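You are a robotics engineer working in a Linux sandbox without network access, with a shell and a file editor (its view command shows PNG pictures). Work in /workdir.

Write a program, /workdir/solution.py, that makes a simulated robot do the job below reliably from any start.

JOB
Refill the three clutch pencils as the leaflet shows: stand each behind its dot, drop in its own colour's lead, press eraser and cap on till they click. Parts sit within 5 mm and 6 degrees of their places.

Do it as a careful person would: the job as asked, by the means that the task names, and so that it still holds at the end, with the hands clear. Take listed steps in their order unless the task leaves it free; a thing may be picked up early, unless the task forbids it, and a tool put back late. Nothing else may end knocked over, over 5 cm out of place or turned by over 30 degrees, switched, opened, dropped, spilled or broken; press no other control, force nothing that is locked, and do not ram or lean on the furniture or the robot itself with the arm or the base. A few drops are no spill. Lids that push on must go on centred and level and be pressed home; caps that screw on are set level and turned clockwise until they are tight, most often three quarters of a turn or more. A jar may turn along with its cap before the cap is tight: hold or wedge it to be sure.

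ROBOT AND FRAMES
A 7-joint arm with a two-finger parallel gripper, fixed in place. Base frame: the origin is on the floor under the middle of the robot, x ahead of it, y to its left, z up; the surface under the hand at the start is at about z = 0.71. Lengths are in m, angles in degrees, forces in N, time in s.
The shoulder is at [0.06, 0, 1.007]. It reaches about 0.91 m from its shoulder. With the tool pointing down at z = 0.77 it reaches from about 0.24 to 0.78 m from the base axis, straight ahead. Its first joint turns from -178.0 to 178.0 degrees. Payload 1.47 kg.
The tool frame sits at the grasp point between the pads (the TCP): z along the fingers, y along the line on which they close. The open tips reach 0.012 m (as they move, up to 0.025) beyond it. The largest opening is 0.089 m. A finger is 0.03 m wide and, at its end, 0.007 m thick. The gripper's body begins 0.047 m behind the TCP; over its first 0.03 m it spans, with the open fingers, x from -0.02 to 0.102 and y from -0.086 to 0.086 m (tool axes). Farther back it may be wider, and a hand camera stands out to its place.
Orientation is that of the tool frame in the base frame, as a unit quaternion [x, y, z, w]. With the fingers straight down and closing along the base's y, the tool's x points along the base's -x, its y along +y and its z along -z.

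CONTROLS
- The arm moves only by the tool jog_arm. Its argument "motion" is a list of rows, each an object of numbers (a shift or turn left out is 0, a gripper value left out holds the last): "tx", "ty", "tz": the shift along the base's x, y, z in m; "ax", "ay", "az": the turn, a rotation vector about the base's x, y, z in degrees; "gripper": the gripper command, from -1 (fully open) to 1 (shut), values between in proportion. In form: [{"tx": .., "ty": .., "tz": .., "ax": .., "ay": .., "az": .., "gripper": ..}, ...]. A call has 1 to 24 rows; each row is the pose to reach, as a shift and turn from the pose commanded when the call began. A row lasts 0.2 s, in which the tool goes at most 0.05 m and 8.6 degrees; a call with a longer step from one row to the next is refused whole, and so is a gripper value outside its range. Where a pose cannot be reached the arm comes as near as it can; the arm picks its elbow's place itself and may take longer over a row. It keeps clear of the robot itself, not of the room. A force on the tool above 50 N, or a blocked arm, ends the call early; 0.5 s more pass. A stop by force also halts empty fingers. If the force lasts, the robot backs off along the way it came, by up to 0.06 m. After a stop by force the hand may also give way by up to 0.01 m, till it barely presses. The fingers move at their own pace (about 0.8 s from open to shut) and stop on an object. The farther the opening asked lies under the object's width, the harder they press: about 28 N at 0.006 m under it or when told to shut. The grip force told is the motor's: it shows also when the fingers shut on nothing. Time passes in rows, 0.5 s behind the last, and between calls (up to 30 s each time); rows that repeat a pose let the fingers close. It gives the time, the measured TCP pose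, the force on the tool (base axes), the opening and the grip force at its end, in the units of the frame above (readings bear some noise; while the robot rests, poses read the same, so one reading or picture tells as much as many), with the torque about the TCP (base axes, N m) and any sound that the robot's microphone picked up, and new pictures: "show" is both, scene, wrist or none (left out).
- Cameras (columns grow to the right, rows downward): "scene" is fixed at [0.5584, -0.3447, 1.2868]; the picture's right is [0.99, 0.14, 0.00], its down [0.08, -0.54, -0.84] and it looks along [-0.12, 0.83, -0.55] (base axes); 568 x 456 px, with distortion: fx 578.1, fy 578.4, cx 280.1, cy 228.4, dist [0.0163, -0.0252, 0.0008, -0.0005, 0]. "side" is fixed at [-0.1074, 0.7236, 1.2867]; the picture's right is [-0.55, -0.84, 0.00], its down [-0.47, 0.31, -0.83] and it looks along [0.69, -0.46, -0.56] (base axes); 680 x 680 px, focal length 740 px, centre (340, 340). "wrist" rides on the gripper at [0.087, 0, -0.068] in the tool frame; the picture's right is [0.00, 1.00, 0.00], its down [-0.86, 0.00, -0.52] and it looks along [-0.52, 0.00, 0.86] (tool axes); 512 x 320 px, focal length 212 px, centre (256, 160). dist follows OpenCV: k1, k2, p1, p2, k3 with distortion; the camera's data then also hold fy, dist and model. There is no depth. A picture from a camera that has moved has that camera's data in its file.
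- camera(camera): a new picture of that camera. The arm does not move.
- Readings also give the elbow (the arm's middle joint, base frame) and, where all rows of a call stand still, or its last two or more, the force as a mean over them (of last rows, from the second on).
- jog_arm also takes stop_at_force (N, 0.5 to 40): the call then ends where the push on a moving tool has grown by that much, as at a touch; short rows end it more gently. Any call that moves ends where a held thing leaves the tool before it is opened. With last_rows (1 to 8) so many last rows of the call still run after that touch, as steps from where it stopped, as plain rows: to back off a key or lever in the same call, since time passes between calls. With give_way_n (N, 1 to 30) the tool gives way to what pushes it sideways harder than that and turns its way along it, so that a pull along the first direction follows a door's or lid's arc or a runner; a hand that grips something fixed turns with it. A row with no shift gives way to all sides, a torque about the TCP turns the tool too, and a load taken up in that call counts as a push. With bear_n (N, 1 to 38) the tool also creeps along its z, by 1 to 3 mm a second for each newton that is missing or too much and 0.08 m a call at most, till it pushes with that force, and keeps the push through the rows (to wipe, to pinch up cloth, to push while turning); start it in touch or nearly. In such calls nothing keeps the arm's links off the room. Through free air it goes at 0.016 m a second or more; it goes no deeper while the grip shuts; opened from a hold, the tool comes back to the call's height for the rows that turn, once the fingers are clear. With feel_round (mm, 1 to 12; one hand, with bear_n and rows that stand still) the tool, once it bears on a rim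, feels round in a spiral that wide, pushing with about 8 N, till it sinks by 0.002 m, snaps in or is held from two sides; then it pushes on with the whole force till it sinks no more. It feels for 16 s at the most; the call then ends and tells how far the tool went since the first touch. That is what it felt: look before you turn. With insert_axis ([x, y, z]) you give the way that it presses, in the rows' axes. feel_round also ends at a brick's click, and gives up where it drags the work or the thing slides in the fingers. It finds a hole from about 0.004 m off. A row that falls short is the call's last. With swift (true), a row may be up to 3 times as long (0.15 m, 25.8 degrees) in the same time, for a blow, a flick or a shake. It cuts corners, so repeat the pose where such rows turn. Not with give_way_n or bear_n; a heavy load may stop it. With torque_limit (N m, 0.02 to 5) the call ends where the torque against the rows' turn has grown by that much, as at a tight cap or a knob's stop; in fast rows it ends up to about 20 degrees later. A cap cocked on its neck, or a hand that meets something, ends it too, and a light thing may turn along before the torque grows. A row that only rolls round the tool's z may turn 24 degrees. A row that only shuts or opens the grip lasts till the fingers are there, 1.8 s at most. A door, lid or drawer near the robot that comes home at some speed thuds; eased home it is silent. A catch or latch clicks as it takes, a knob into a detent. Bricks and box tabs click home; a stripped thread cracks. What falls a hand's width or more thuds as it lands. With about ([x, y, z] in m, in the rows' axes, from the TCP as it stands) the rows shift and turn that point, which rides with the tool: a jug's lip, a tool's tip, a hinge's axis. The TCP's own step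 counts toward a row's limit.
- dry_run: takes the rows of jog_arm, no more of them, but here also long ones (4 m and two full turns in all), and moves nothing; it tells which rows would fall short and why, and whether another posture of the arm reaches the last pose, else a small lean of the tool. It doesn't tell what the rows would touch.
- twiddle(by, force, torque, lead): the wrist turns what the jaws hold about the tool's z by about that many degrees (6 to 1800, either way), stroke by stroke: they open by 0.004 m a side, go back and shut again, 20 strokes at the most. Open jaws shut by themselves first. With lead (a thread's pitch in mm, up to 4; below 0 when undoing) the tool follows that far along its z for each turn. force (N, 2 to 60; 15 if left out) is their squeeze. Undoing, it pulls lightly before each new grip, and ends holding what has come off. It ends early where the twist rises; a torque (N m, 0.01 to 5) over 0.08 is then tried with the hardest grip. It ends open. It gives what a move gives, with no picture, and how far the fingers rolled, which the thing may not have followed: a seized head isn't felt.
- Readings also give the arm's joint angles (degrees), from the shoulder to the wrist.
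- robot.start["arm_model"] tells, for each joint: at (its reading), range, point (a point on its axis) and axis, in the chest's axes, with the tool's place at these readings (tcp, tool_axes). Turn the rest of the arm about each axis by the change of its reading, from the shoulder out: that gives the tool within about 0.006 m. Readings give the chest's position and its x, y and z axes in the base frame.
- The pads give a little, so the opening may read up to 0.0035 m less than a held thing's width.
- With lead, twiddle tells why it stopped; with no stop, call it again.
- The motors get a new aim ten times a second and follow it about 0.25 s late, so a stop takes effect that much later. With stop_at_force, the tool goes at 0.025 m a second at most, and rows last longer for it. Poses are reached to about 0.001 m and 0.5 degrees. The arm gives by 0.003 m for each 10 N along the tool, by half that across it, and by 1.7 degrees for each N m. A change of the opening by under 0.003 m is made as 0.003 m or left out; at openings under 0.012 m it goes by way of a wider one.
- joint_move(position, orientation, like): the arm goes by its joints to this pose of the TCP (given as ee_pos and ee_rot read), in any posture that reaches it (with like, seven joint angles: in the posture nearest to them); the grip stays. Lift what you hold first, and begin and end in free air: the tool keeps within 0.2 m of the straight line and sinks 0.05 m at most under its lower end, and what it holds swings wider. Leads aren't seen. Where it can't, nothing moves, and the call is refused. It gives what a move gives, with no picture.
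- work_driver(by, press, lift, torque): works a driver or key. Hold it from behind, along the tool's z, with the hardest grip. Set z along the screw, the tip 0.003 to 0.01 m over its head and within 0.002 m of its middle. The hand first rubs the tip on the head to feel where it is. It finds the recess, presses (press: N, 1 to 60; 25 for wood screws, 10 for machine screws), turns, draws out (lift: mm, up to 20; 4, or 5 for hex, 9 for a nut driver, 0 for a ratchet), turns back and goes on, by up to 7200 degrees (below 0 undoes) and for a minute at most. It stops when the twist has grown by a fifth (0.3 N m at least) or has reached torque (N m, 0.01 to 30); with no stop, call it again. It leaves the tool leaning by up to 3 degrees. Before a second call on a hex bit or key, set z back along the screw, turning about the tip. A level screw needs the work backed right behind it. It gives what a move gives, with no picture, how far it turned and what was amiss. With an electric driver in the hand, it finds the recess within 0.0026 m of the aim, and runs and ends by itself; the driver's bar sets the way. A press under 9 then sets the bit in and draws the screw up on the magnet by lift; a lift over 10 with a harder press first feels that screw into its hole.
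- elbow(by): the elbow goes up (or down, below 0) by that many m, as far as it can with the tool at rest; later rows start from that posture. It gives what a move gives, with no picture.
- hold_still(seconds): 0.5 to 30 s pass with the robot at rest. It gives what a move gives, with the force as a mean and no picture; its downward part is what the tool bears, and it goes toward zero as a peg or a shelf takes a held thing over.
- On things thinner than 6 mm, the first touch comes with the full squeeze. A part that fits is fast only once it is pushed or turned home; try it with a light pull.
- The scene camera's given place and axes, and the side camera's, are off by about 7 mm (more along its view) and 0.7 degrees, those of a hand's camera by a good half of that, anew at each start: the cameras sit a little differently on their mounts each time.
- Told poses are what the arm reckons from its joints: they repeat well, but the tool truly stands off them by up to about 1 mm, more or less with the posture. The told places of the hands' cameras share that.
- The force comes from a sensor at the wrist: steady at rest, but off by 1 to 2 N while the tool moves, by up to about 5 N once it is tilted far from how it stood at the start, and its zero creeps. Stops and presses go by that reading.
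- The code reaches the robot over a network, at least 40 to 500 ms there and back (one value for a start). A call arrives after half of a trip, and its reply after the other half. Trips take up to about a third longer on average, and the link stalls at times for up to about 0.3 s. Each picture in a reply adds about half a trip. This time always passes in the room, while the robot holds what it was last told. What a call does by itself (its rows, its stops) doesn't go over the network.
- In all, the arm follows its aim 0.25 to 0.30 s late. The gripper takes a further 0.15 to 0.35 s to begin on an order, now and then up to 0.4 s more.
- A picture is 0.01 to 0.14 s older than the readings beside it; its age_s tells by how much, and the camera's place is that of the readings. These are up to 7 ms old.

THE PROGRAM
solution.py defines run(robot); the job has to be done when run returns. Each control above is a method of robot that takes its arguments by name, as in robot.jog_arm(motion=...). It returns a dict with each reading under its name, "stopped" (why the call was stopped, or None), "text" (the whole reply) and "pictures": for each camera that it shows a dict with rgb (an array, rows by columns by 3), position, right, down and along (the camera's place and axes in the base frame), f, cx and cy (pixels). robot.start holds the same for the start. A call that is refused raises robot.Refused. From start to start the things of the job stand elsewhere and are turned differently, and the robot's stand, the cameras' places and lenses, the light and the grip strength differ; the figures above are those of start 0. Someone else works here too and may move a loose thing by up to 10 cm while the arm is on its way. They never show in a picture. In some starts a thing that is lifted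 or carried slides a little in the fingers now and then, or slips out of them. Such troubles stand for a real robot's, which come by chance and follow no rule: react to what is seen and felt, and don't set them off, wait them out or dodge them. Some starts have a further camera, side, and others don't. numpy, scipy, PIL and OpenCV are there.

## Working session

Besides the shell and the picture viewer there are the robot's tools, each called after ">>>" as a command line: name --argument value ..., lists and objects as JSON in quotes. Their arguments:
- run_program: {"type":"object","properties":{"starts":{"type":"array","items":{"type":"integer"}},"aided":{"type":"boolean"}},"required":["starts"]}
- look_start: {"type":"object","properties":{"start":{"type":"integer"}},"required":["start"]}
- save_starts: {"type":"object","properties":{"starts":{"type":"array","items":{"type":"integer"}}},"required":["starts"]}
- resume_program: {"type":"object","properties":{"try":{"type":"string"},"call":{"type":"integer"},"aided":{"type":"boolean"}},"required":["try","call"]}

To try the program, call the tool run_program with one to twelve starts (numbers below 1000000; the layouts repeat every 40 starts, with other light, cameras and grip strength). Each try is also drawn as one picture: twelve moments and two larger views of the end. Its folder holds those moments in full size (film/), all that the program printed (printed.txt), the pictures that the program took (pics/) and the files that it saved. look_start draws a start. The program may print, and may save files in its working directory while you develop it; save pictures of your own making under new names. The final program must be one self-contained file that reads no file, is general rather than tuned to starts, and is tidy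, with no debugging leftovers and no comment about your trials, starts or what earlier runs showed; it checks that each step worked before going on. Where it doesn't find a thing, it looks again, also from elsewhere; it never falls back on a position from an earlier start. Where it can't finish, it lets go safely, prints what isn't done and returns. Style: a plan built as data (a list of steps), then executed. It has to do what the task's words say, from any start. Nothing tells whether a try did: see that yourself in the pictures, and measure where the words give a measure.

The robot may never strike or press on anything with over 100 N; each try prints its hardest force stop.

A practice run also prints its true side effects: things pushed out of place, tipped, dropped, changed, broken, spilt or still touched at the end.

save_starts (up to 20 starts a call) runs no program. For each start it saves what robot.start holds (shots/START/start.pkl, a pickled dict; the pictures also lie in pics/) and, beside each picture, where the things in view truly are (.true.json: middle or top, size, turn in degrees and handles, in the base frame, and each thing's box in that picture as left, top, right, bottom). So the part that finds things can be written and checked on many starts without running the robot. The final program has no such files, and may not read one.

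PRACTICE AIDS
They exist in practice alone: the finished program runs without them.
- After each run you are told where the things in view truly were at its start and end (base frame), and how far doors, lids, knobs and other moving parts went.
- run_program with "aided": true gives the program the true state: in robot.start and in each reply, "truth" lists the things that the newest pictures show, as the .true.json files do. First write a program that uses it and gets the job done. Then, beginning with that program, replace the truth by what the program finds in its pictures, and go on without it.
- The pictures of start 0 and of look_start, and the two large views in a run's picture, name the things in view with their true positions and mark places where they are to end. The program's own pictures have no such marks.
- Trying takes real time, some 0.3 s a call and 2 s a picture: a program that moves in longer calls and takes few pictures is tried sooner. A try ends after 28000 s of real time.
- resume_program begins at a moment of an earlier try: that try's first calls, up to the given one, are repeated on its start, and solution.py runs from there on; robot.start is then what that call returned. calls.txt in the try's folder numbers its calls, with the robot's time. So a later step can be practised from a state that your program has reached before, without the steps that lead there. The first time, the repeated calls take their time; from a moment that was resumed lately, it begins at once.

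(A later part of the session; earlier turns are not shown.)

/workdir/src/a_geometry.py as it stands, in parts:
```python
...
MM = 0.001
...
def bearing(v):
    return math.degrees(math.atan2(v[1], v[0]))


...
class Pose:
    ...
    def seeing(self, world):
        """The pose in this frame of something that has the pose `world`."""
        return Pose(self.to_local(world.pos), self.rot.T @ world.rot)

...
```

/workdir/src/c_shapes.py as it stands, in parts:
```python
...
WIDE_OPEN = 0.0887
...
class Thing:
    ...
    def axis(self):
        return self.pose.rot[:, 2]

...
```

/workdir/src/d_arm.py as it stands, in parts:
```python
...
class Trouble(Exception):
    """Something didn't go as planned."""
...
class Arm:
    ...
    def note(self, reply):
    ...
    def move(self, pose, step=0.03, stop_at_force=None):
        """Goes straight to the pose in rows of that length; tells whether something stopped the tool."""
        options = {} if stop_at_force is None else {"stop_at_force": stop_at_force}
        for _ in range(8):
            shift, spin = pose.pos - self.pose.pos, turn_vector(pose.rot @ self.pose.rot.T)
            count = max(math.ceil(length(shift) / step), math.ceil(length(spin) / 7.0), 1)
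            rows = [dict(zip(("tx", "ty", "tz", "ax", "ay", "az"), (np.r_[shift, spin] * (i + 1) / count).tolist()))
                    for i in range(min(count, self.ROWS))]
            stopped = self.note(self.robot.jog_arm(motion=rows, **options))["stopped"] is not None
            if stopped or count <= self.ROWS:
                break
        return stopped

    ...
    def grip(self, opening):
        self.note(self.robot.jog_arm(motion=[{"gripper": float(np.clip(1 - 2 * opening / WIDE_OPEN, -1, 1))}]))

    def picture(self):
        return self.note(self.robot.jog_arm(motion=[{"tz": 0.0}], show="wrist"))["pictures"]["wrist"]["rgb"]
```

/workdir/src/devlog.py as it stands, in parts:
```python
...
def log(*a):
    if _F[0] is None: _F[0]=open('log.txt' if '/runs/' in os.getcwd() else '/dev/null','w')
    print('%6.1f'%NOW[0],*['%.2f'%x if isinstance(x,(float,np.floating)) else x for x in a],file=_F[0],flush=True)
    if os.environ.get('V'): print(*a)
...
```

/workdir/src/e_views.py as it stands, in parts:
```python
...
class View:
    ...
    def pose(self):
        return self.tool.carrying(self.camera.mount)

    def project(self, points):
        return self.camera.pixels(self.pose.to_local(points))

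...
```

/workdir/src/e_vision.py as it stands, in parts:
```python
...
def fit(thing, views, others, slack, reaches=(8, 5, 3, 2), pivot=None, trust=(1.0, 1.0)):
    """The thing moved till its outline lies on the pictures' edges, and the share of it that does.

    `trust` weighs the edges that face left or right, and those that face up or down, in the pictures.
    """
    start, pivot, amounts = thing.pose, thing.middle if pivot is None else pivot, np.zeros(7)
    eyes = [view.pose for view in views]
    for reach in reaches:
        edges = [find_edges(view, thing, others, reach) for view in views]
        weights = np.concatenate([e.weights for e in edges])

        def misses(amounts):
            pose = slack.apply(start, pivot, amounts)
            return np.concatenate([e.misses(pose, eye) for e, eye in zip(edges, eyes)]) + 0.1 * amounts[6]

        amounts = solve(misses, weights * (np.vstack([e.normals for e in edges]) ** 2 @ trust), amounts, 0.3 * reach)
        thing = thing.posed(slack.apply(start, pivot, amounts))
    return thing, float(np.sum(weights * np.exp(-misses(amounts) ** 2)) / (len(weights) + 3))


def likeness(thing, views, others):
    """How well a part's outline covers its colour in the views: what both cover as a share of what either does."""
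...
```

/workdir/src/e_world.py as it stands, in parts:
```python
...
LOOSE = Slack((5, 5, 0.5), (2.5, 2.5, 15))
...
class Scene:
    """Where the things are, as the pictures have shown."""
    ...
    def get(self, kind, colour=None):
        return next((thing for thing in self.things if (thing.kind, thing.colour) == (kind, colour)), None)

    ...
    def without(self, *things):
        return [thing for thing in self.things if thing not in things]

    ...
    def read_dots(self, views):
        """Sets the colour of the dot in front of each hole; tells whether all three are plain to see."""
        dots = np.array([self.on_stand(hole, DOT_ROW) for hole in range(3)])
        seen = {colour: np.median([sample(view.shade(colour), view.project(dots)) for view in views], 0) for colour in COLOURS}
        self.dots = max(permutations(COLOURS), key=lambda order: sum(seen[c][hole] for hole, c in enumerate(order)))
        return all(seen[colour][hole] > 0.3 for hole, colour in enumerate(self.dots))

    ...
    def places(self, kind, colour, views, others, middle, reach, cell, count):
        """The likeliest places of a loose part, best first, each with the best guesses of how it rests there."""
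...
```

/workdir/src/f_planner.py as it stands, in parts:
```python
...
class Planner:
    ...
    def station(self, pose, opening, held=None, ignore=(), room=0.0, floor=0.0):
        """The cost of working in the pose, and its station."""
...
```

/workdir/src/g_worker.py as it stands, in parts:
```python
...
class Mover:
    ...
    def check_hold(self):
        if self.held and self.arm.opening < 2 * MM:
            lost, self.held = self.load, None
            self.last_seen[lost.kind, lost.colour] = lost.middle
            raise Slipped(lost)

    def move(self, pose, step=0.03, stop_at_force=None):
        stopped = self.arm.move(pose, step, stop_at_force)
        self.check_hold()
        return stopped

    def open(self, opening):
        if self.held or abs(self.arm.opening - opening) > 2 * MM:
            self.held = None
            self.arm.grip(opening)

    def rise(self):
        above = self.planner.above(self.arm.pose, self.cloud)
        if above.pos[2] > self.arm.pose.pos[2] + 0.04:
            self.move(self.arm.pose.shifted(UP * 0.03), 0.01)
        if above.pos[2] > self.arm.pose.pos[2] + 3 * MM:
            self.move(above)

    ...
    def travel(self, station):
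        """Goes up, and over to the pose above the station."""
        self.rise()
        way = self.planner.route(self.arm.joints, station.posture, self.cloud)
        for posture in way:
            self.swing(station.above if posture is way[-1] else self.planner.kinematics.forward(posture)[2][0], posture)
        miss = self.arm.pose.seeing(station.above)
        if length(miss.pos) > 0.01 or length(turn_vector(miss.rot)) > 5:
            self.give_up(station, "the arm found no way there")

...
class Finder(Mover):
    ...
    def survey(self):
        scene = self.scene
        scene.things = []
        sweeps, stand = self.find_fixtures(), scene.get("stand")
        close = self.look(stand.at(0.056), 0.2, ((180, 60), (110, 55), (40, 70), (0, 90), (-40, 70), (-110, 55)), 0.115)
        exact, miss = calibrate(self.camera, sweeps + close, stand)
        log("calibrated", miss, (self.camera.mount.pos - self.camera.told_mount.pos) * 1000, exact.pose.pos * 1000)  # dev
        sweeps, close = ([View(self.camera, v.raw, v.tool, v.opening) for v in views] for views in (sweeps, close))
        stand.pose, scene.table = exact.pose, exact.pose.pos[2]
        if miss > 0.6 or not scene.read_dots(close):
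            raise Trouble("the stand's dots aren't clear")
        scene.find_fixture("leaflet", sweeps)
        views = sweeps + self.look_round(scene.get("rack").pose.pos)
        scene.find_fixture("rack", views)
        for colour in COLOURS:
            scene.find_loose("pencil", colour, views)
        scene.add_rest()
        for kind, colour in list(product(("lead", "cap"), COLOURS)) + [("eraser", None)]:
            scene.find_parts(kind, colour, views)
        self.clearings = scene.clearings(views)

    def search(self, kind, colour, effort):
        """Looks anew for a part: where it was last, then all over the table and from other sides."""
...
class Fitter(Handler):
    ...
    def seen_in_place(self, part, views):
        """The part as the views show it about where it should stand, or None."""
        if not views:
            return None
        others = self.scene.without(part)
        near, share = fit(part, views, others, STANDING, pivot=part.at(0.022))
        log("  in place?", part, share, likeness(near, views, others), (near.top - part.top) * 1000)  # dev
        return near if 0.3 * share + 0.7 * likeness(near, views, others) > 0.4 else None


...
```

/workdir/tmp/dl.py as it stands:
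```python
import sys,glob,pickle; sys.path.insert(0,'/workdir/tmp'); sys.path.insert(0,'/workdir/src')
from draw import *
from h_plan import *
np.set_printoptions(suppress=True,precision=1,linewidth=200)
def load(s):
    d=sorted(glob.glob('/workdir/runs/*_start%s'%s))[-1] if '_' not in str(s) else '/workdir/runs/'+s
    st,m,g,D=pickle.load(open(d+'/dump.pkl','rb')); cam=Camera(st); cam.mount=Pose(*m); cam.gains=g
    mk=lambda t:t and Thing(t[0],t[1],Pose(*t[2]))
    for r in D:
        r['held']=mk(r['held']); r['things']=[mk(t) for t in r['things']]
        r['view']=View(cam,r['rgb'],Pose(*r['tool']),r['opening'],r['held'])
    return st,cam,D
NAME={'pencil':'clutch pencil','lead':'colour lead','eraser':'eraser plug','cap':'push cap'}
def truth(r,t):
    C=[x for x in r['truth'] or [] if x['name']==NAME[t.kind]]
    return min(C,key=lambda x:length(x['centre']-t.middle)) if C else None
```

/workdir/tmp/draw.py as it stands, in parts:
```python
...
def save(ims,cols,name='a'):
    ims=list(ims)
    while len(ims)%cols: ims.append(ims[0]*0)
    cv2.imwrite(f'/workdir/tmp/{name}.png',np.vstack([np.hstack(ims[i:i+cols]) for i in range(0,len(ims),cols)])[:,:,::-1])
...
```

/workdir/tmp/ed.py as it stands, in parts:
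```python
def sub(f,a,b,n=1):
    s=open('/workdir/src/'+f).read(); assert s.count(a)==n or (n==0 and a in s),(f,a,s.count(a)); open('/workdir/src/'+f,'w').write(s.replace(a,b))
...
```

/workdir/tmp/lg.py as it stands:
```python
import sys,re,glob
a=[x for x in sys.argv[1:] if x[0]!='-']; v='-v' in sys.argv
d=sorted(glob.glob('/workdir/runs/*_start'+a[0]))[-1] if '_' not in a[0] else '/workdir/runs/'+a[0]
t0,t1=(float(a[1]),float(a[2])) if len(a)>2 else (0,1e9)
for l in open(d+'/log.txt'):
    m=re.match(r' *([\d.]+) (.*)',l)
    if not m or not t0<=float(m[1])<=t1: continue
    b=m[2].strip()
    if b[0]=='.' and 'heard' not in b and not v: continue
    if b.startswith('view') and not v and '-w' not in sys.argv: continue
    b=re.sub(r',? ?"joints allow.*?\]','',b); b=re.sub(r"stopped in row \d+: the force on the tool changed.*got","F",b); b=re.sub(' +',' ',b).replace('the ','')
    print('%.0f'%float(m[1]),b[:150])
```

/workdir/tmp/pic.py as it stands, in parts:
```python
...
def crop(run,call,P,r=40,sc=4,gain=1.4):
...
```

View /workdir/tmp/a.png

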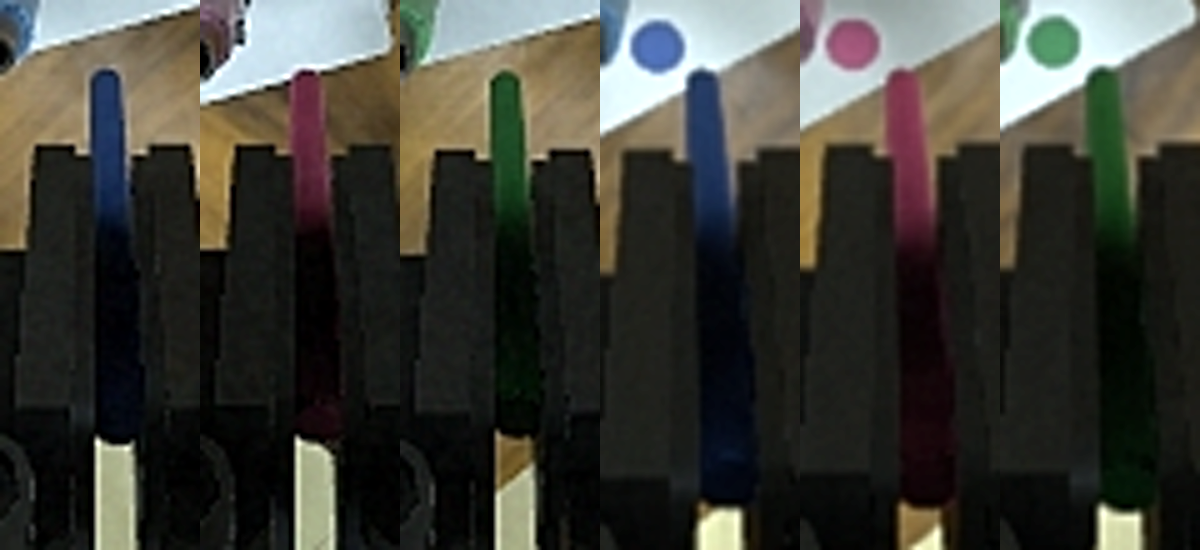

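```bash
cd /workdir && python3 - <<'E'
from PIL import Image
import glob
a=Image.open('runs/021_start88/pics/000_scene.png').crop((380,100,540,260)).resize((800,800),Image.BICUBIC)
fs=sorted(glob.glob('runs/021_start88/film/*')); print(fs, Image.open(fs[0]).size)
a.save('tmp/a.png')
E
ls start0/pics shots/0 shots/0/pics
```

```text
['runs/021_start88/film/00_0s.png', 'runs/021_start88/film/01_42s.png', 'runs/021_start88/film/02_90s.png', 'runs/021_start88/film/03_122s.png', 'runs/021_start88/film/04_175s.png', 'runs/021_start88/film/05_252s.png', 'runs/021_start88/film/06_354s.png', 'runs/021_start88/film/07_493s.png', 'runs/021_start88/film/08_682s.png', 'runs/021_start88/film/09_799s.png', 'runs/021_start88/film/10_937s.png', 'runs/021_start88/film/11_1049s.png'] (640, 400)
shots/0:
pics
start.pkl

shots/0/pics:
000_scene.json
000_scene.png
000_scene.true.json
000_side.json
000_side.png
000_side.true.json
000_wrist.json
000_wrist.png
000_wrist.true.json

start0/pics:
000_scene.json
000_scene.png
000_side.json
000_side.png
000_wrist.json
000_wrist.png
```

View /workdir/tmp/a.png

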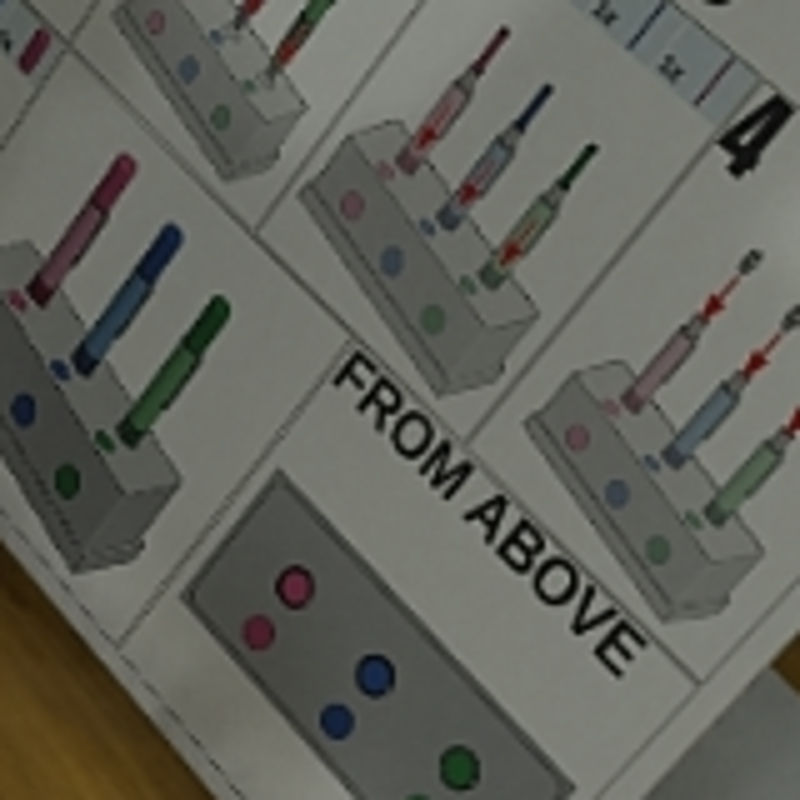

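```bash
cd /workdir && python3 - <<'E'
import glob,re
import numpy as np
for d in sorted(glob.glob('runs/0[12]*_start*')):
    try: L=open(d+'/log.txt').read().splitlines()
    except: continue
    step='';out=[];npick=0;tg=0
    for l in L:
        if 'STEP' in l: step=' '.join(l.split()[2:5])
        if 'gripped' in l: npick+=1; tg=float(l.split()[0])
        m=re.search(r'in hand (\S+) tip \[(.*?)\] lean (\S+)',l)
        if m:
            t=np.array(m[2].split(),float)
            if np.abs(t).max()>2.5 or abs(float(m[3]))>4: out.append(f'{step}#{npick} tip{t} lean{m[3]}')
        if 'slipped' in l and 'TROUBLE' in l: out.append(f'SLIP {step}#{npick} dt{float(l.split()[0])-tg:.0f}')
    if out and int(d[5:8])>=15: print(d[5:],'; '.join(out)[:400])
E
```

```text
019_start80 stand the left#2 tip[-3.1  0.2  0.8] lean-2.12; stand the right#3 tip[-2.6  0.5  1. ] lean-1.99; SLIP press the cap#13 dt6; press the cap#14 tip[4.2 0.5 0.4] lean5.30
019_start81 stand the left#2 tip[-3.1  0.3  1. ] lean-2.69; stand the right#3 tip[-7.   0.2  1.7] lean-5.39; SLIP press the cap#13 dt6; press the cap#15 tip[ 1.7 -0.1  0.1] lean5.03; SLIP press the cap#17 dt3; SLIP press the cap#20 dt5
019_start83 press an eraser#7 tip[-0.9  0.7 -3.6] lean-0.99; press the cap#15 tip[ 2.3  0.7 -0.6] lean6.47
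020_start82 SLIP press the cap#13 dt7; press the cap#15 tip[-0.3 -0.7  2.3] lean-9.86
020_start84 press the cap#12 tip[ 2.1 -0.3 -0.5] lean4.02; press the cap#15 tip[ 2.7 -0.2 -0.4] lean7.07
020_start85 stand the right#4 tip[-2.6 -0.3  1.2] lean-2.05; drop the lead#7 tip[ 2.  -0.2 -3.7] lean2.12; SLIP press an eraser#9 dt6; press the cap#14 tip[ 2.1 -0.5 -1.2] lean4.53
020_start86 stand the left#2 tip[-4.4 -0.1  1.5] lean-4.04; stand the right#3 tip[-2.8  0.2  0.7] lean-2.38
021_start87 SLIP press an eraser#10 dt9
```

```bash
cd /workdir && python3 - <<'E'
import glob,re
for d in sorted(glob.glob('runs/0[12]*_start*')):
    try: L=open(d+'/log.txt').read().splitlines()
    except: continue
    g=e=''
    for i,l in enumerate(L):
        if 'examine' in l: e=' '.join(l.split()[-6:-2])
        if ' grasp ' in l: g=' '.join(l.split()[2:9])
        if 'gripped' in l: gi=i
        if 'slipped' in l and 'TROUBLE' in l:
            print(d[5:],g,'|',e)
            if int(d[5:8])>=20:
                for x in L[gi:i]: print('    ',re.sub(r'\s+',' ',x)[:170])
E
```

```text
019_start80 the pink cap fitting lean 15 28.02 | yaw -136 z 1.00
019_start81 the blue cap spare lean 180 42.02 | yaw -117 z -0.00
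019_start81 the blue cap fitting lean 81 28.00 | yaw 8 z -0.01
019_start81 the pink cap fitting lean 15 28.19 | yaw -26 z 1.00
020_start82 the blue cap fitting lean 16 28.29 | yaw 48 z 1.00
     1063.3 gripped the blue cap 13.20 [0.2 0.2 0.7]
     1064.9 . 484 F [0.9 0. 0.1] p [622.6 229.1 787.6] op 13.2
     1066.6 . 485 F [0.5 0.1 0. ] p [621.5 228.2 920.7] op 13.2
     1066.6 setting [ 50. 29. -1. 89. -14. 53. 56.] side 0
     1068.5 ! 486 {'heard': 'thud', 'stopped': 'the held thing left the tool; the commanded pose is now the measured o'} STOP F [0.5 0.3 0.1] p [515.9 457.4 921.6] op 0.0
     1070.2 . 487 F [0.3 0.3 0. ] p [515.8 457.2 921.5] op 0.0
020_start85 the eraser fitting lean -64 22.00 [ | yaw 155 z -0.01
      693.3 gripped the eraser 7.60 [-0.4 0.4 -0.1]
      694.7 . 354 F [0.4 0.6 0.4] p [599.6 365.3 768.3] op 7.6
      696.4 . 355 F [0.5 0.5 0.7] p [598.9 365.8 914.2] op 7.6
      696.4 setting [ 68. 27. -3. 98. -57. 90. -50.] side 135
      698.0 ! 356 {'heard': 'thud', 'stopped': 'the held thing left the tool; the commanded pose is now the measured o'} STOP F [1.1 0. 0.7] p [576.4 366.1 908.3] op 0.0
      699.6 . 357 F [0.7 0.6 0.5] p [575.8 367.9 908.6] op 0.0
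021_start87 the eraser spare lean 105 31.74 [ | yaw 116 z -0.02
      757.8 gripped the eraser 16.80 [ 0.7 0.5 -0.1]
      759.4 . 337 F [-0.2 0.8 -0.6] p [635.4 269.6 766.4] op 16.8
      761.1 . 338 F [-0.1 0.6 -0.4] p [636.4 270.2 912.9] op 16.8
      761.1 park at [635.5 47.8 735. ]
      765.1 ! 339 {'heard': 'thud', 'stopped': 'the held thing left the tool; the commanded pose is now the measured o'} STOP F [ 1.4 -2.3 1.2] p [646.3 123.4 909.9] op 0.0
      766.9 . 340 F [-0.1 0.4 -0.1] p [645.4 127.7 909.7] op 0.0
```

```bash
cd /workdir && cat tmp/ed.py && python3 - <<'E'
import sys; sys.path.insert(0,'tmp')
from ed import *
sub('src/d_arm.py','''    def move(self, pose, step=0.03, stop_at_force=None):
        """Goes straight''','''    def jog(self, rows, **options):
        try:
            return self.note(self.robot.jog_arm(motion=rows, **options))
        except self.robot.Refused as refusal:
            raise Trouble(f"the robot refused a move: {refusal}") from refusal

    def move(self, pose, step=0.03, stop_at_force=None):
        """Goes straight''')
sub('src/d_arm.py','self.note(self.robot.jog_arm(motion=rows, **options))["stopped"]','self.jog(rows, **options)["stopped"]')
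sub('src/d_arm.py','self.note(self.robot.jog_arm(motion=[{"gripper": float(np.clip(1 - 2 * opening / WIDE_OPEN, -1, 1))}]))','self.jog([{"gripper": float(np.clip(1 - 2 * opening / WIDE_OPEN, -1, 1))}])')
sub('src/d_arm.py','self.note(self.robot.jog_arm(motion=[{"tz": 0.0}], show="wrist"))["pictures"]','self.jog([{"tz": 0.0}], show="wrist")["pictures"]')
sub('src/e_vision.py','''    start, pivot, amounts = thing.pose, thing.middle if pivot is None else pivot, np.zeros(7)
''','''    if not views:
        return thing, 0.0
    start, pivot, amounts = thing.pose, thing.middle if pivot is None else pivot, np.zeros(7)
''')
sub('src/g_worker.py','''        if not views:
            return None
        others = self.scene.without(part)''','''        others = self.scene.without(part)''')
sub('src/g_worker.py','if miss > 0.6 or not scene.read_dots(close):','if miss > 0.6 or not scene.read_dots(close or sweeps):')
sub('src/g_worker.py','''        self.rise()
        way = self.planner.route''','''        self.rise()
        dev_drop(self, 0)  # dev
        way = self.planner.route''')
sub('src/g_worker.py','''        miss = self.arm.pose.seeing(station.above)
''','''        dev_drop(self, 1)  # dev
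        miss = self.arm.pose.seeing(station.above)
''')
open('src/devlog.py','a').write('''
DROP={('pencil','pink'):0,('pencil','green'):1,('lead','blue'):0,('lead','green'):1}
def dev_drop(w,when):
    if TRUTH[0] is not None and w.held and DROP.get((w.held.kind,w.held.colour))==when:
        del DROP[w.held.kind,w.held.colour]; log('DEVDROP',w.held)
        w.arm.grip(0.03); w.arm.grip(0.0); w.check_hold()
''')
E
python3 build.py dev
```

```text
def sub(f,a,b,n=1):
    s=open('/workdir/src/'+f).read(); assert s.count(a)==n or (n==0 and a in s),(f,a,s.count(a)); open('/workdir/src/'+f,'w').write(s.replace(a,b))
def between(f,a,b,new):
    s=open('/workdir/src/'+f).read(); i=s.index(a); j=s.index(b,i) if b else len(s); open('/workdir/src/'+f,'w').write(s[:i]+new+s[j:])
G='g_worker.py'
1849 linesTraceback (most recent call last):
  File "<stdin>", line 3, in <module>
  File "/workdir/tmp/ed.py", line 2, in sub
    s=open('/workdir/src/'+f).read(); assert s.count(a)==n or (n==0 and a in s),(f,a,s.count(a)); open('/workdir/src/'+f,'w').write(s.replace(a,b))
      ~~~~^^^^^^^^^^^^^^^^^^^
FileNotFoundError: [Errno 2] No such file or directory: '/workdir/src/src/d_arm.py'
```

>>> run_program --starts '[91,92]' --aided true

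```text
start 91: the program ran to its end; ended at 1176 s after 561 calls; force stops 0; side effects: none; picture: runs/022_start91/film.png
truly, at the start (base frame, m): pencil stand middle [0.422, 0.247, 0.738], turned -60.0 degrees; clutch pencil middle [0.238, 0.444, 0.738], turned 134.0 degrees; colour lead middle [0.686, 0.107, 0.769], turned -46.0 degrees; clutch pencil middle [0.272, 0.478, 0.738], turned 134.0 degrees; colour lead middle [0.623, 0.171, 0.769], turned -46.0 degrees; clutch pencil middle [0.203, 0.411, 0.738], turned 134.0 degrees; colour lead middle [0.654, 0.139, 0.769], turned -46.0 degrees; eraser plug middle [0.559, 0.203, 0.714], turned -77.0 degrees; push cap middle [0.615, 0.037, 0.735], turned -46.0 degrees; eraser plug middle [0.469, 0.124, 0.714], turned 111.0 degrees; push cap middle [0.583, 0.069, 0.735], turned -46.0 degrees; eraser plug middle [0.51, 0.141, 0.714], turned 119.0 degrees; push cap middle [0.552, 0.101, 0.735], turned -46.0 degrees; pencil rest middle [0.236, 0.447, 0.723], turned -46.0 degrees; eraser middle [0.261, 0.587, 0.716], turned -30.0 degrees; remote volume down button middle [0.182, 0.728, 0.729], slid to -0.0 (shut 0.0, open 0.002)
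truly, at the end (base frame, m): pencil stand middle [0.422, 0.247, 0.738], turned -60.0 degrees; clutch pencil middle [0.402, 0.295, 0.785], turned 87.0 degrees; colour lead middle [0.402, 0.294, 0.781], turned -20.0 degrees; clutch pencil middle [0.428, 0.251, 0.785], turned 0.0 degrees; colour lead middle [0.427, 0.25, 0.781], turned -58.0 degrees; clutch pencil middle [0.452, 0.207, 0.785], turned -2.0 degrees; colour lead middle [0.452, 0.207, 0.781], turned -5.0 degrees; eraser plug middle [0.451, 0.207, 0.85], turned -172.0 degrees; push cap middle [0.402, 0.294, 0.848], turned -163.0 degrees; eraser plug middle [0.402, 0.294, 0.85], turned 9.0 degrees; push cap middle [0.427, 0.251, 0.848], turned -45.0 degrees; eraser plug middle [0.427, 0.251, 0.85], turned 110.0 degrees; push cap middle [0.451, 0.207, 0.848], turned -17.0 degrees; refill rack middle [0.618, 0.103, 0.735], turned -45.0 degrees; pencil leaflet middle [0.66, 0.409, 0.843], turned -43.0 degrees; pencil rest middle [0.236, 0.447, 0.723], turned -46.0 degrees
truly, parts that move: remote volume down button slides from 0 (shut) to 2 (open) mm: -0 at the start, -0 to -0 on the way, -0 at the end; top grey drawer slides from 0 (shut) to 400 (open) mm: 0 at the start, 0 to 0 on the way, 0 at the end; remote channel button slides from 0 (shut) to 2 (open) mm: -0 at the start, -0 to -0 on the way, -0 at the end; remote power button slides from 0 (shut) to 2 (open) mm: -0 at the start, -0 to -0 on the way, -0 at the end; remote volume up button slides from 0 (shut) to 2 (open) mm: -0 at the start, -0 to -0 on the way, -0 at the end
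press an eraser into the middle pencil: the eraser slipped out of the fingers
All three pencils are refilled.

start 92: the program ran to its end; ended at 1453 s after 616 calls; force stops 0; side effects: clutch blue eraser on the floor; picture: runs/022_start92/film.png
truly, at the start (base frame, m): pencil stand middle [0.331, 0.397, 0.738], turned -35.0 degrees; clutch pencil middle [0.143, 0.519, 0.738], turned 146.0 degrees; colour lead middle [0.548, 0.23, 0.769], turned -45.0 degrees; clutch pencil middle [0.17, 0.559, 0.738], turned 146.0 degrees; colour lead middle [0.484, 0.294, 0.769], turned -45.0 degrees; clutch pencil middle [0.116, 0.479, 0.738], turned 146.0 degrees; colour lead middle [0.516, 0.262, 0.769], turned -45.0 degrees; eraser plug middle [0.548, 0.28, 0.714], turned -58.0 degrees; push cap middle [0.477, 0.159, 0.735], turned -45.0 degrees; eraser plug middle [0.411, 0.271, 0.714], turned 57.0 degrees; push cap middle [0.457, 0.176, 0.728], turned -48.0 degrees; eraser plug middle [0.52, 0.075, 0.714], turned -88.0 degrees; push cap middle [0.414, 0.223, 0.735], turned -45.0 degrees; refill rack middle [0.481, 0.226, 0.735], turned -45.0 degrees; pencil leaflet middle [0.521, 0.53, 0.843], turned -48.0 degrees
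truly, at the end (base frame, m): pencil stand middle [0.331, 0.397, 0.738], turned -35.0 degrees; clutch pencil middle [0.294, 0.431, 0.785], turned 107.0 degrees; colour lead middle [0.294, 0.43, 0.782], turned -116.0 degrees; clutch pencil middle [0.335, 0.403, 0.785], turned 105.0 degrees; colour lead middle [0.334, 0.401, 0.781], turned -169.0 degrees; clutch pencil middle [0.376, 0.373, 0.785], turned -60.0 degrees; colour lead middle [0.376, 0.374, 0.781], turned -45.0 degrees; eraser plug middle [0.294, 0.431, 0.85], turned 112.0 degrees; push cap middle [0.294, 0.431, 0.849], turned -149.0 degrees; eraser plug middle [0.426, -0.029, 0.004], turned -51.0 degrees; push cap middle [0.456, 0.176, 0.728], turned -48.0 degrees; eraser plug middle [0.335, 0.402, 0.85], turned 95.0 degrees; push cap middle [0.413, 0.222, 0.735], turned -45.0 degrees; pencil rest middle [0.14, 0.52, 0.723], turned -34.0 degrees; pencil leaflet middle [0.521, 0.53, 0.843], turned -48.0 degrees; refill rack middle [0.48, 0.226, 0.735], turned -45.0 degrees
truly, parts that move: top grey drawer slides from 0 (shut) to 400 (open) mm: 0 at the start, 0 to 0 on the way, 0 at the end; remote volume down button slides from 0 (shut) to 2 (open) mm: -0 at the start, -0 to -0 on the way, -0 at the end
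press an eraser into the left pencil: the eraser slipped out of the fingers
press an eraser into the right pencil: no further eraser is to be seen
press the cap onto the middle pencil: no blue cap is to be seen
Not done: press an eraser into the right pencil; press the cap onto the middle pencil; press the cap onto the right pencil
```

```bash
cd /workdir && python3 tmp/lg.py 92 | grep -vE "^ *[0-9]+ +(view|hover|setting|press|released|lead left|in place)" | sed 's/  */ /g' | awk '$1<130 || $1>440' | grep -E "STEP|loose|TROUBLE|examine|grasp|search|park|!" | cut -c1-200 | head -90
```

```text
0 STEP find things cpu 0
82 loose pencil pink 0.74 [142. 519. 738.] z-0
82 loose pencil blue 0.77 [171. 557. 738.] z-0
82 loose pencil green 0.66 [117. 478. 738.] z-0
82 loose cap pink 0.82 [477. 159. 737.] z1 0.59 [1025. 85. 717.] z0
82 loose cap blue 0.83 [457. 176. 729.] z0
82 loose cap green 0.72 [413. 223. 737.] z1
82 loose eraser None 0.72 [411. 271. 715.] z0 0.74 [520. 74. 715.] z0 0.63 [547. 279. 715.] z0 0.37 [839. 181. 714.] z0 0.31 [132. 715. 715.] z-0 0.38 [1
82 STEP stand middle pencil behind its dot cpu 10
82 grasp blue pencil fitting lean -53 29.00 [ 95. 41. -4. 71. -27. 91. 130.]
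450 STEP press an eraser into middle pencil cpu 15
478 examine eraser 0.81 [519. 74.3 715.1] yaw -170 z -0.01 rw 0.00
478 grasp eraser spare lean -90 22.00 [ 35. 2. -26. 124. 1. 54. -2.]
502 ! 217 {'stopped in row 6': "force on tool changed by as much as was asked; commanded pose now lies on row's line, as far along as tool got"} STOP F [0
508 park at [589.9 111.3 735.2]
522 ! 224 {'stopped in row 12': "force on tool changed by as much as was asked; commanded pose now lies on row's line, as far along as tool got"} STOP F [
554 examine eraser 0.76 [596.5 108.9 714.9] yaw 160 z 0.00 rw 0.00
554 grasp eraser fitting lean -60 22.00 [-11. 5. 26. 129. -43. 28. 70.]
579 ! 246 {'stopped in row 8': "force on tool changed by as much as was asked; commanded pose now lies on row's line, as far along as tool got"} STOP F [ 
603 ! 257 {'stopped in row 7': "force on tool changed by as much as was asked; commanded pose now lies on row's line, as far along as tool got"} STOP F [ 
607 ! 260 {'stopped in row 7': "force on tool changed by as much as was asked; commanded pose now lies on row's line, as far along as tool got"} STOP F [ 
613 ! 263 {'heard': 'snap', 'stopped in row 11': "force on tool changed by as much as was asked; commanded pose now lies on row's line, as far along as to
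614 STEP press an eraser into left pencil cpu 18
644 examine eraser 0.73 [410.8 270.3 715. ] yaw 59 z 0.01 rw 0.00
644 grasp eraser spare lean 87 31.47 [ 30. -1. 9. 128. 0. 53. -96.]
676 ! 285 {'stopped in row 8': "force on tool changed by as much as was asked; commanded pose now lies on row's line, as far along as tool got"} STOP F [0
681 park at [602.2 100.8 735.4]
687 ! 289 {'heard': 'thud', 'stopped': 'held thing left tool; commanded pose is now measured o'} STOP F [0.4 0.4 0.3] p [602.2 100.7 910.6] op 0.0
689 ! 290 {'heard': 'thud, thud, thud, thud'} F [0.5 0.5 0.5] p [602.2 100.7 910.7] op 0.0
689 TROUBLE eraser slipped out of fingers
689 STEP press an eraser into left pencil cpu 25
714 examine eraser 0.76 [547.7 279.3 715.1] yaw -138 z 0.02 rw 0.00
714 grasp eraser spare lean 89 22.39 [ 74. 33. -55. 96. 30. 66. 146.]
745 ! 309 {'stopped in row 7': "force on tool changed by as much as was asked; commanded pose now lies on row's line, as far along as tool got"} STOP F [0
750 park at [599.8 115.2 735.2]
766 ! 316 {'stopped in row 11': "force on tool changed by as much as was asked; commanded pose now lies on row's line, as far along as tool got"} STOP F [
798 examine eraser 0.79 [593.8 109.6 715. ] yaw -140 z -0.01 rw 0.00
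798 grasp eraser fitting lean -61 22.00 [ 31. 4. -22. 130. 42. 25. -66.]
821 ! 338 {'stopped in row 8': "force on tool changed by as much as was asked; commanded pose now lies on row's line, as far along as tool got"} STOP F [ 
848 ! 350 {'heard': 'snap', 'stopped in row 11': "force on tool changed by as much as was asked; commanded pose now lies on row's line, as far along as to
849 STEP press an eraser into right pencil cpu 33
849 search eraser None 0
880 loose eraser None 0.32 [502. 300. 725.] z0 0.33 [511. 265. 726.] z-0 0.30 [477. 301. 726.] z0 0.38 [480. 293. 726.] z0 0.32 [840. 189. 714.] z0 0.32 [
880 search eraser None 1
980 loose eraser None 0.33 [132. 713. 715.] z0 0.34 [972. 329. 714.] z0
980 search eraser None 2
1052 loose eraser None 0.34 [838. 188. 714.] z-0 0.38 [792. 557. 714.] z-0
1052 TROUBLE no further eraser is to be seen
1052 STEP press cap onto middle pencil cpu 42
1078 examine blue cap 0.39 [456.8 176. 728.5] yaw 131 z 0.01 rw 0.00
1078 search cap blue 0
1099 loose cap blue 0.83 [456. 176. 728.] z0 0.37 [339. 407. 774.] z0
1126 examine blue cap 0.37 [456. 175.7 728.3] yaw 132 z 0.01 rw 0.42
1126 search cap blue 1
1224 loose cap blue 0.84 [456. 175. 728.] z-0
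1252 examine blue cap 0.37 [456.1 175.4 728.5] yaw 132 z -0.01 rw 0.47
1252 search cap blue 2
1324 loose cap blue 0.83 [456. 175. 729.] z-0 0.36 [326. 388. 773.] z-0
1352 examine blue cap 0.39 [455.9 175.4 728.7] yaw 132 z -0.01 rw 0.38
1352 TROUBLE no blue cap is to be seen
1355 STEP press cap onto left pencil cpu 51
1378 examine pink cap 0.86 [476.1 158.6 736.3] yaw 115 z 1.00 rw 0.50
1378 grasp pink cap fitting lean 16 27.93 [ 12. -1. 1. 127. 18. 56. -102.]
1432 ! 593 {'stopped in row 20': "force on tool changed by as much as was asked; commanded pose now lies on row's line, as far along as tool got"} STOP F [
1434 ! 594 {'heard': 'snap', 'stopped in row 10': "force on tool changed by as much as was asked; commanded pose now lies on row's line, as far along as to
1436 STEP look pencils over cpu 52
```

View /workdir/runs/022_start92/pics/000_scene.png

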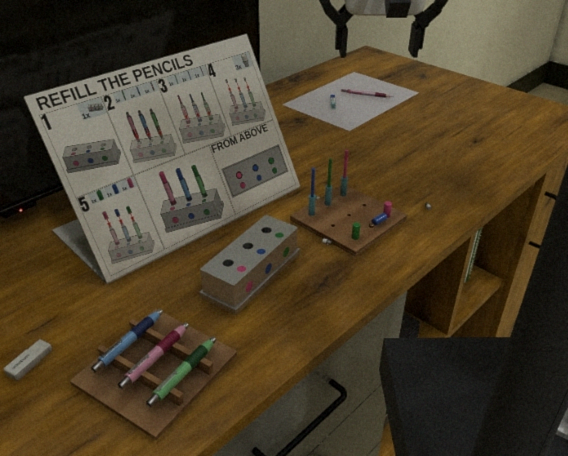

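```bash
cd /workdir && python3 - <<'E'
import glob,re
import numpy as np
for d in sorted(glob.glob('runs/0[012]*_start*')):
    try: L=open(d+'/log.txt').read().splitlines()
    except: continue
    for i,l in enumerate(L):
        if 'gripped' in l: tg=float(l.split()[0])
        if 'left the tool' in l:
            p=re.search(r' p \[(.*?)\]',l)[1]
            nxt=[re.sub(r'\s+',' ',x)[8:110] for x in L[i:] if ' loose ' in x or 'examine' in x][:2]
            print(d[5:],'dt %.0f'%(float(l.split()[0])-tg),p,nxt)
E
python3 - <<'E'
import sys; sys.path.insert(0,'/workdir/tmp')
from dl import *
st,cam,D=load(92)
R=[r for r in D if 1060<r['time']<1080]
out=[]
for r in R:
    v=r['view']; cap=[t for t in r['things'] if t.kind=='cap' and t.colour=='blue'][0]
    c=v.project(cap.middle).astype(int); x0,y0=max(c[0]-60,0),max(c[1]-50,0)
    out.append(cv2.resize(np.clip(v.raw[y0:y0+100,x0:x0+120]*1.5,0,255).astype(np.uint8),None,fx=4,fy=4,interpolation=cv2.INTER_CUBIC))
    print(likeness(cap,[v],[t for t in r['things'] if t is not cap]))
cv2.imwrite('/workdir/tmp/a.png',np.hstack(out)[...,::-1])
E
```

```text
0.8131312576934066
0.855957613091337Traceback (most recent call last):
  File "<stdin>", line 9, in <module>
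TypeError: 'NoneType' object is not subscriptable
```

View /workdir/tmp/a.png

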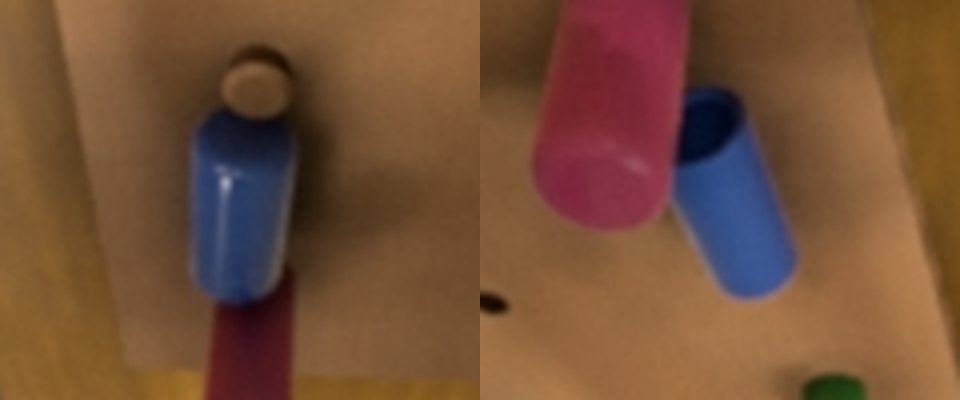

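```bash
cd /workdir && python3 - <<'E'
import sys; sys.path.insert(0,'/workdir/tmp')
from dl import *
st,cam,D=load(92)
R=[r for r in D if 1060<r['time']<1080]
sc=Scene(); sc.things=R[0]['things']; sc.table=sc.get('stand').pose.pos[2]
cap=sc.get('cap','blue'); V=[r['view'] for r in R]; others=sc.without(cap)
print(cap.middle*1000,bearing(cap.axis))
P=sc.places('cap','blue',V,others,cap.middle,0.044,MM,3)
for pl in P:
    for g in pl:
        w,sh=fit(g,V,others,LOOSE); print(g.middle*1000,bearing(g.axis),g.axis[2],'->',w.middle*1000,round(sh,2),round(likeness(w,V,others),2))
    print()
w,sh=fit(cap,V,others,LOOSE); print(w.middle*1000,round(sh,2),round(likeness(w,V,others),2))
print([ (str(t),t.middle*1000) for t in others if t.kind=='cap'])
E
python3 - <<'E'
import glob,re
for d in sorted(glob.glob('/workdir/runs/0[012]*_start*')):
    try: L=open(d+'/log.txt').read().splitlines()
    except: continue
    for i,l in enumerate(L):
        if 'gripped' in l: tg=float(l.split()[0]); what=' '.join(l.split()[2:5])
        if 'slipped' in l and 'TROUBLE' in l:
            p=[re.search(r' p \[(.*?)\]',x) for x in L[i-2:i]]; p=[q[1] for q in p if q][-1]
            nxt=[re.sub(r'\s+',' ',x)[8:100] for x in L[i:] if ' loose ' in x][:1]
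            print(d[14:],what,'dt %.0f'%(float(l.split()[0])-tg),p,nxt)
E
```

```text
[456.8 176.  728.5] 131.480510691986
[444.9 190.8 737.2] 0.0 1.0 -> [447.8 185.  737.1] 0.25 0.45
[446.8 184.  728.5] 160.0 0.0 -> [448.9 183.7 728.1] 0.22 0.52
[450.8 186.  735.5] 0.0 1.0 -> [449.8 182.9 735.1] 0.31 0.49

[453.8 174.  728.5] 119.99999999999999 0.0 -> [456.3 175.4 729. ] 0.79 0.82
[454.8 174.  735.5] 0.0 1.0 -> [455.2 175.2 735.4] 0.27 0.55
[460.8 164.  728.5] 140.0 0.0 -> [457.1 175.1 728.9] 0.59 0.83

[464.8 162.  735.5] 0.0 1.0 -> [461.6 165.8 735.6] 0.25 0.47

[456.4 175.5 729. ] 0.78 0.82
[('the pink cap', array([476.6, 159.3, 737.4])), ('the green cap', array([413.1, 222.6, 737.2]))]Traceback (most recent call last):
  File "<stdin>", line 8, in <module>
IndexError: list index out of range
```

```bash
cd /workdir && python3 - <<'E'
import glob,re
for d in sorted(glob.glob('/workdir/runs/0[012]*_start*')):
    try: L=open(d+'/log.txt').read().splitlines()
    except: continue
    for i,l in enumerate(L):
        if 'gripped' in l: tg=float(l.split()[0]); what=' '.join(l.split()[2:5])
        if 'slipped' in l and 'TROUBLE' in l:
            p=[re.search(r'(?: p| pos) \[(.*?)\]',x) for x in L[max(i-4,0):i]]; p=[q[1] for q in p if q][-1:]
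            nxt=[re.sub(r'\s+',' ',x)[8:75] for x in L[i:] if ' loose ' in x][:1]
            print(d[14:],what,'dt %.0f'%(float(l.split()[0])-tg),p,nxt)
E
grep -n "left the" runs/019_start81/calls.txt | head -3; sed -n 286,292p runs/022_start92/calls.txt | cut -c1-250; python3 tmp/lg.py 92 678 690 -v | cut -c1-200
```

```text
019_start80 the pink cap dt 6 [] ["oose cap pink [('0.86', array([362., 279., 717.]), array([-0., -1.,"]
019_start81 the blue cap dt 6 [] ["oose cap blue [('0.73', array([735., -1., 718.]), array([ 0.9, -0.4"]
019_start81 the blue cap dt 3 [] ["oose cap blue [('0.78', array([765., 140., 717.]), array([ 1. , 0.1"]
019_start81 the pink cap dt 5 [] ["oose cap pink [('0.85', array([485., 194., 735.]), array([-0., 0., "]
020_start82 the blue cap dt 7 ['515.8 457.2 921.5'] ['oose cap blue 0.79 [495. 500. 717.] z0 0.36 [526. 443. 773.] z-0']
020_start85 the eraser 7.60 dt 6 ['575.8 367.9 908.6'] ['oose eraser None 0.67 [546. 338. 714.] z-0 0.31 [1012. 221. 714.] z']
021_start87 the eraser 16.80 dt 9 ['645.4 127.7 909.7'] ['oose eraser None 0.70 [647. 115. 714.] z-0 0.38 [420. 246. 714.] z-']
022_start91 the eraser 7.60 dt 20 ['414.5 271.6 864.7'] ['oose eraser None 0.41 [895. 425. 714.] z0']
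022_start92 the eraser 16.40 dt 12 ['602.2 100.7 910.7'] ['oose eraser None 0.32 [502. 300. 725.] z0 0.33 [511. 265. 726.] z-0']
286 677.1 s jog_arm
287 678.8 s jog_arm
288 680.6 s jog_arm
289 686.8 s joint_move
290 688.6 s hold_still
291 690.0 s joint_move
292 692.0 s jog_arm
679 . 287 F [0.4 0.3 0.6] p [401.5 278.5 765.1] op 16.4
681 . 288 F [0.9 0.7 0.6] p [401.4 277.5 910.8] op 16.4
681 park at [602.2 100.8 735.4]
687 ! 289 {'heard': 'thud', 'stopped': 'held thing left tool; commanded pose is now measured o'} STOP F [0.4 0.4 0.3] p [602.2 100.7 910.6] op 0.0
689 ! 290 {'heard': 'thud, thud, thud, thud'} F [0.5 0.5 0.5] p [602.2 100.7 910.7] op 0.0
689 TROUBLE eraser slipped out of fingers
689 STEP press an eraser into left pencil cpu 25
690 . 291 F [1.1 1.3 0.2] p [510.6 298.6 897.7] op 0.0
```

```bash
cd /workdir && python3 tmp/lg.py 91 | sed 's/  */ /g' | awk '$1>450 && $1<800' | grep -E "STEP|loose|TROUBLE|examine|grasp|search|park|thud|gripped|in hand" | cut -c1-170 | head -40; grep -E "gripped|TROUBLE|park at|loose cap" runs/019_start81/log.txt | sed 's/  */ /g' | tail -16 | cut -c1-120
```

```text
463 in hand 0.49 tip [ 0.1 0. -0.4] lean -0.59
468 ! 229 {'heard': 'thud', 'stopped in row 5': 'held thing left tool; commanded pose is now measured one', 'stopped': 'stopped in row 5: held thing left 
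469 TROUBLE eraser slipped out of fingers
471 STEP press an eraser into middle pencil cpu 16
499 examine eraser 0.80 [509.9 141.3 714.2] yaw 35 z -0.00 rw 0.00
499 grasp eraser fitting lean 60 22.00 [ 20. 29. 2. 85. -8. 95. -12.]
521 gripped eraser 8.00 [ 0.2 0.8 -0. ]
534 in hand 0.48 tip [ 0.3 0.1 -0.7] lean -0.54
542 STEP press an eraser into left pencil cpu 17
571 examine eraser 0.79 [469.5 124.5 714. ] yaw 111 z -0.02 rw 0.00
571 grasp eraser spare lean -91 22.00 [ -4. -4. 19. 131. 2. 53. 84.]
593 gripped eraser 8.40 [-0.3 -0. 0. ]
596 park at [118. 547.5 734.9]
639 examine eraser 0.79 [113.4 543.6 714.5] yaw -123 z 0.01 rw 0.00
639 grasp eraser fitting lean -60 22.00 [ 54. 5. 33. 130. -43. 25. 66.]
661 gripped eraser 8.00 [-0. 0.1 -0.1]
675 in hand 0.33 tip [ 0.2 0. -0.8] lean 0.12
683 STEP press an eraser into right pencil cpu 20
708 examine eraser 0.23 [997.2 25.1 713.9] yaw -37 z 0.00 rw 0.00
708 search eraser None 0
726 loose eraser None 0.41 [895. 425. 714.] z0
738 examine eraser 0 [894.9 424.9 714. ] yaw 126 z 0.00 rw 0.00
738 search eraser None 1
1195.6 gripped the blue cap 13.20 [ 0. 0.4 -0.4]
1305.9 TROUBLE the blue cap doesn't go in
1305.9 park at [655. 84.5 740.4]
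1372.4 gripped the blue cap 13.70 [ 0.2 -0.5 -0.5]
1375.2 TROUBLE the blue cap slipped out of the fingers
1393.3 loose cap blue [('0.78', array([765., 140., 717.]), array([ 1. , 0.1, -0. ]))]
1423.8 TROUBLE the arm found no way there
1479.4 gripped the blue cap 13.20 [-0.3 -0.2 0.4]
1482.3 park at [620. 14.1 739.6]
1544.9 gripped the blue cap 13.20 [-0.4 0.3 -0.1]
1632.1 TROUBLE the blue cap doesn't click
1679.8 gripped the pink cap 14.10 [-0.4 0.1 0.5]
1684.7 TROUBLE the pink cap slipped out of the fingers
1699.9 loose cap pink [('0.85', array([485., 194., 735.]), array([-0., 0., 1.])), ('0.43', array([327., 368., 773.]), ar
1745.5 gripped the pink cap 14.10 [-0.4 0.1 0.7]
1819.8 gripped the green cap 13.20 [-0.4 0.3 -0.1]
```

```bash
cd /workdir && python3 tmp/lg.py 91 | sed 's/  */ /g' | awk '$1>730 && $1<960' | grep -E "STEP|loose|TROUBLE|examine|grasp|search|park|thud|gripped" | cut -c1-170 | head -20; python3 tmp/lg.py 91 440 470 -v | sed 's/  */ /g' | cut -c1-130
```

```text
738 examine eraser 0 [894.9 424.9 714. ] yaw 126 z 0.00 rw 0.00
738 search eraser None 1
816 loose eraser None 0.73 [526. 271. 714.] z0 0.32 [946. 76. 714.] z0 0.37 [687. 103. 725.] z-0
842 examine eraser 0.80 [525.8 270.4 714.4] yaw -112 z -0.00 rw 0.00
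842 grasp eraser spare lean -90 22.00 [ 28. 15. 2. 107. -1. 57. -38.]
864 gripped eraser 8.40 [-0.4 -0. 0.2]
867 park at [111.2 538.2 734.6]
910 examine eraser 0.81 [115.8 544.1 714.2] yaw -124 z -0.00 rw 0.00
910 grasp eraser fitting lean -60 22.00 [ 45. 6. 42. 129. -45. 27. 68.]
932 gripped eraser 8.00 [-0.1 0.4 -0.1]
952 STEP press cap onto middle pencil cpu 52
441 . 213 F [0.4 0.3 0.3] p [568. 203.6 768.5] op 39.6
442 . 214 F [0.3 0.2 0.4] p [568. 203.6 768.8] op 39.6
442 view 41 last_look call 214
442 last look 0.49 0.46 [ 1.2 -0.1 -0. ] 1.01
443 . 215 F [0.4 0.2 0.3] p [568. 203.6 768.8] op 21.6
444 . 216 F [0. 0.2 0.2] p [569.1 203.1 754.7] op 21.6
446 . 217 F [0.4 0.2 0.3] p [569.4 203.3 743.8] op 21.6
448 ! 218 {'stopped in row 8': "force on tool changed by as much as was asked; commanded pose now lies on row's line, as far along
448 touch True 0.31 [0.3 0.2 0.2]
450 . 219 F [0.3 0.1 0.5] p [569.4 203.6 739.5] op 7.6
450 gripped eraser 7.60 [0.3 0.2 0.2]
451 . 220 F [0.3 0.4 0.2] p [569.1 203.3 769.3] op 7.6
453 . 221 F [ 0.5 -0.1 -0.1] p [568.5 203.3 913.3] op 7.6
453 setting [ 79. 24. -19. 111. -43. 87. 138.] side -60
456 . 222 F [ 0.3 -0.1 -0.2] p [413.8 271.8 910.4] op 7.6
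456 hover 30.00 12.00
459 . 223 F [0.4 0. 0.1] p [382. 283.2 889.7] op 7.6
460 . 224 F [0.2 0.2 0.1] p [382.2 282.9 889.8] op 7.6
460 view 42 aim call 224
462 . 225 F [0.2 0.1 0. ] p [420.3 305.2 889.7] op 7.6
463 . 226 F [0.1 0.1 0. ] p [420. 305.2 889.7] op 7.6
463 view 43 aim call 226
463 in hand 0.49 tip [ 0.1 0. -0.4] lean -0.59
463 base 0.61 moved [ 0.1 0.5 -0. ] off hole [-0.5 0. 81.4]
465 . 227 F [ 0.2 0. -0.5] p [414.3 271.9 875.7] op 7.6
466 . 228 F [ 0.3 0.2 -0.1] p [414.4 271.3 867.8] op 7.6
468 ! 229 {'heard': 'thud', 'stopped in row 5': 'held thing left tool; commanded pose is now measured one', 'stopped': 'stopped in
469 . 230 F [ 0.2 0. -0.2] p [414.5 271.6 864.7] op 0.0
469 TROUBLE eraser slipped out of fingers
```

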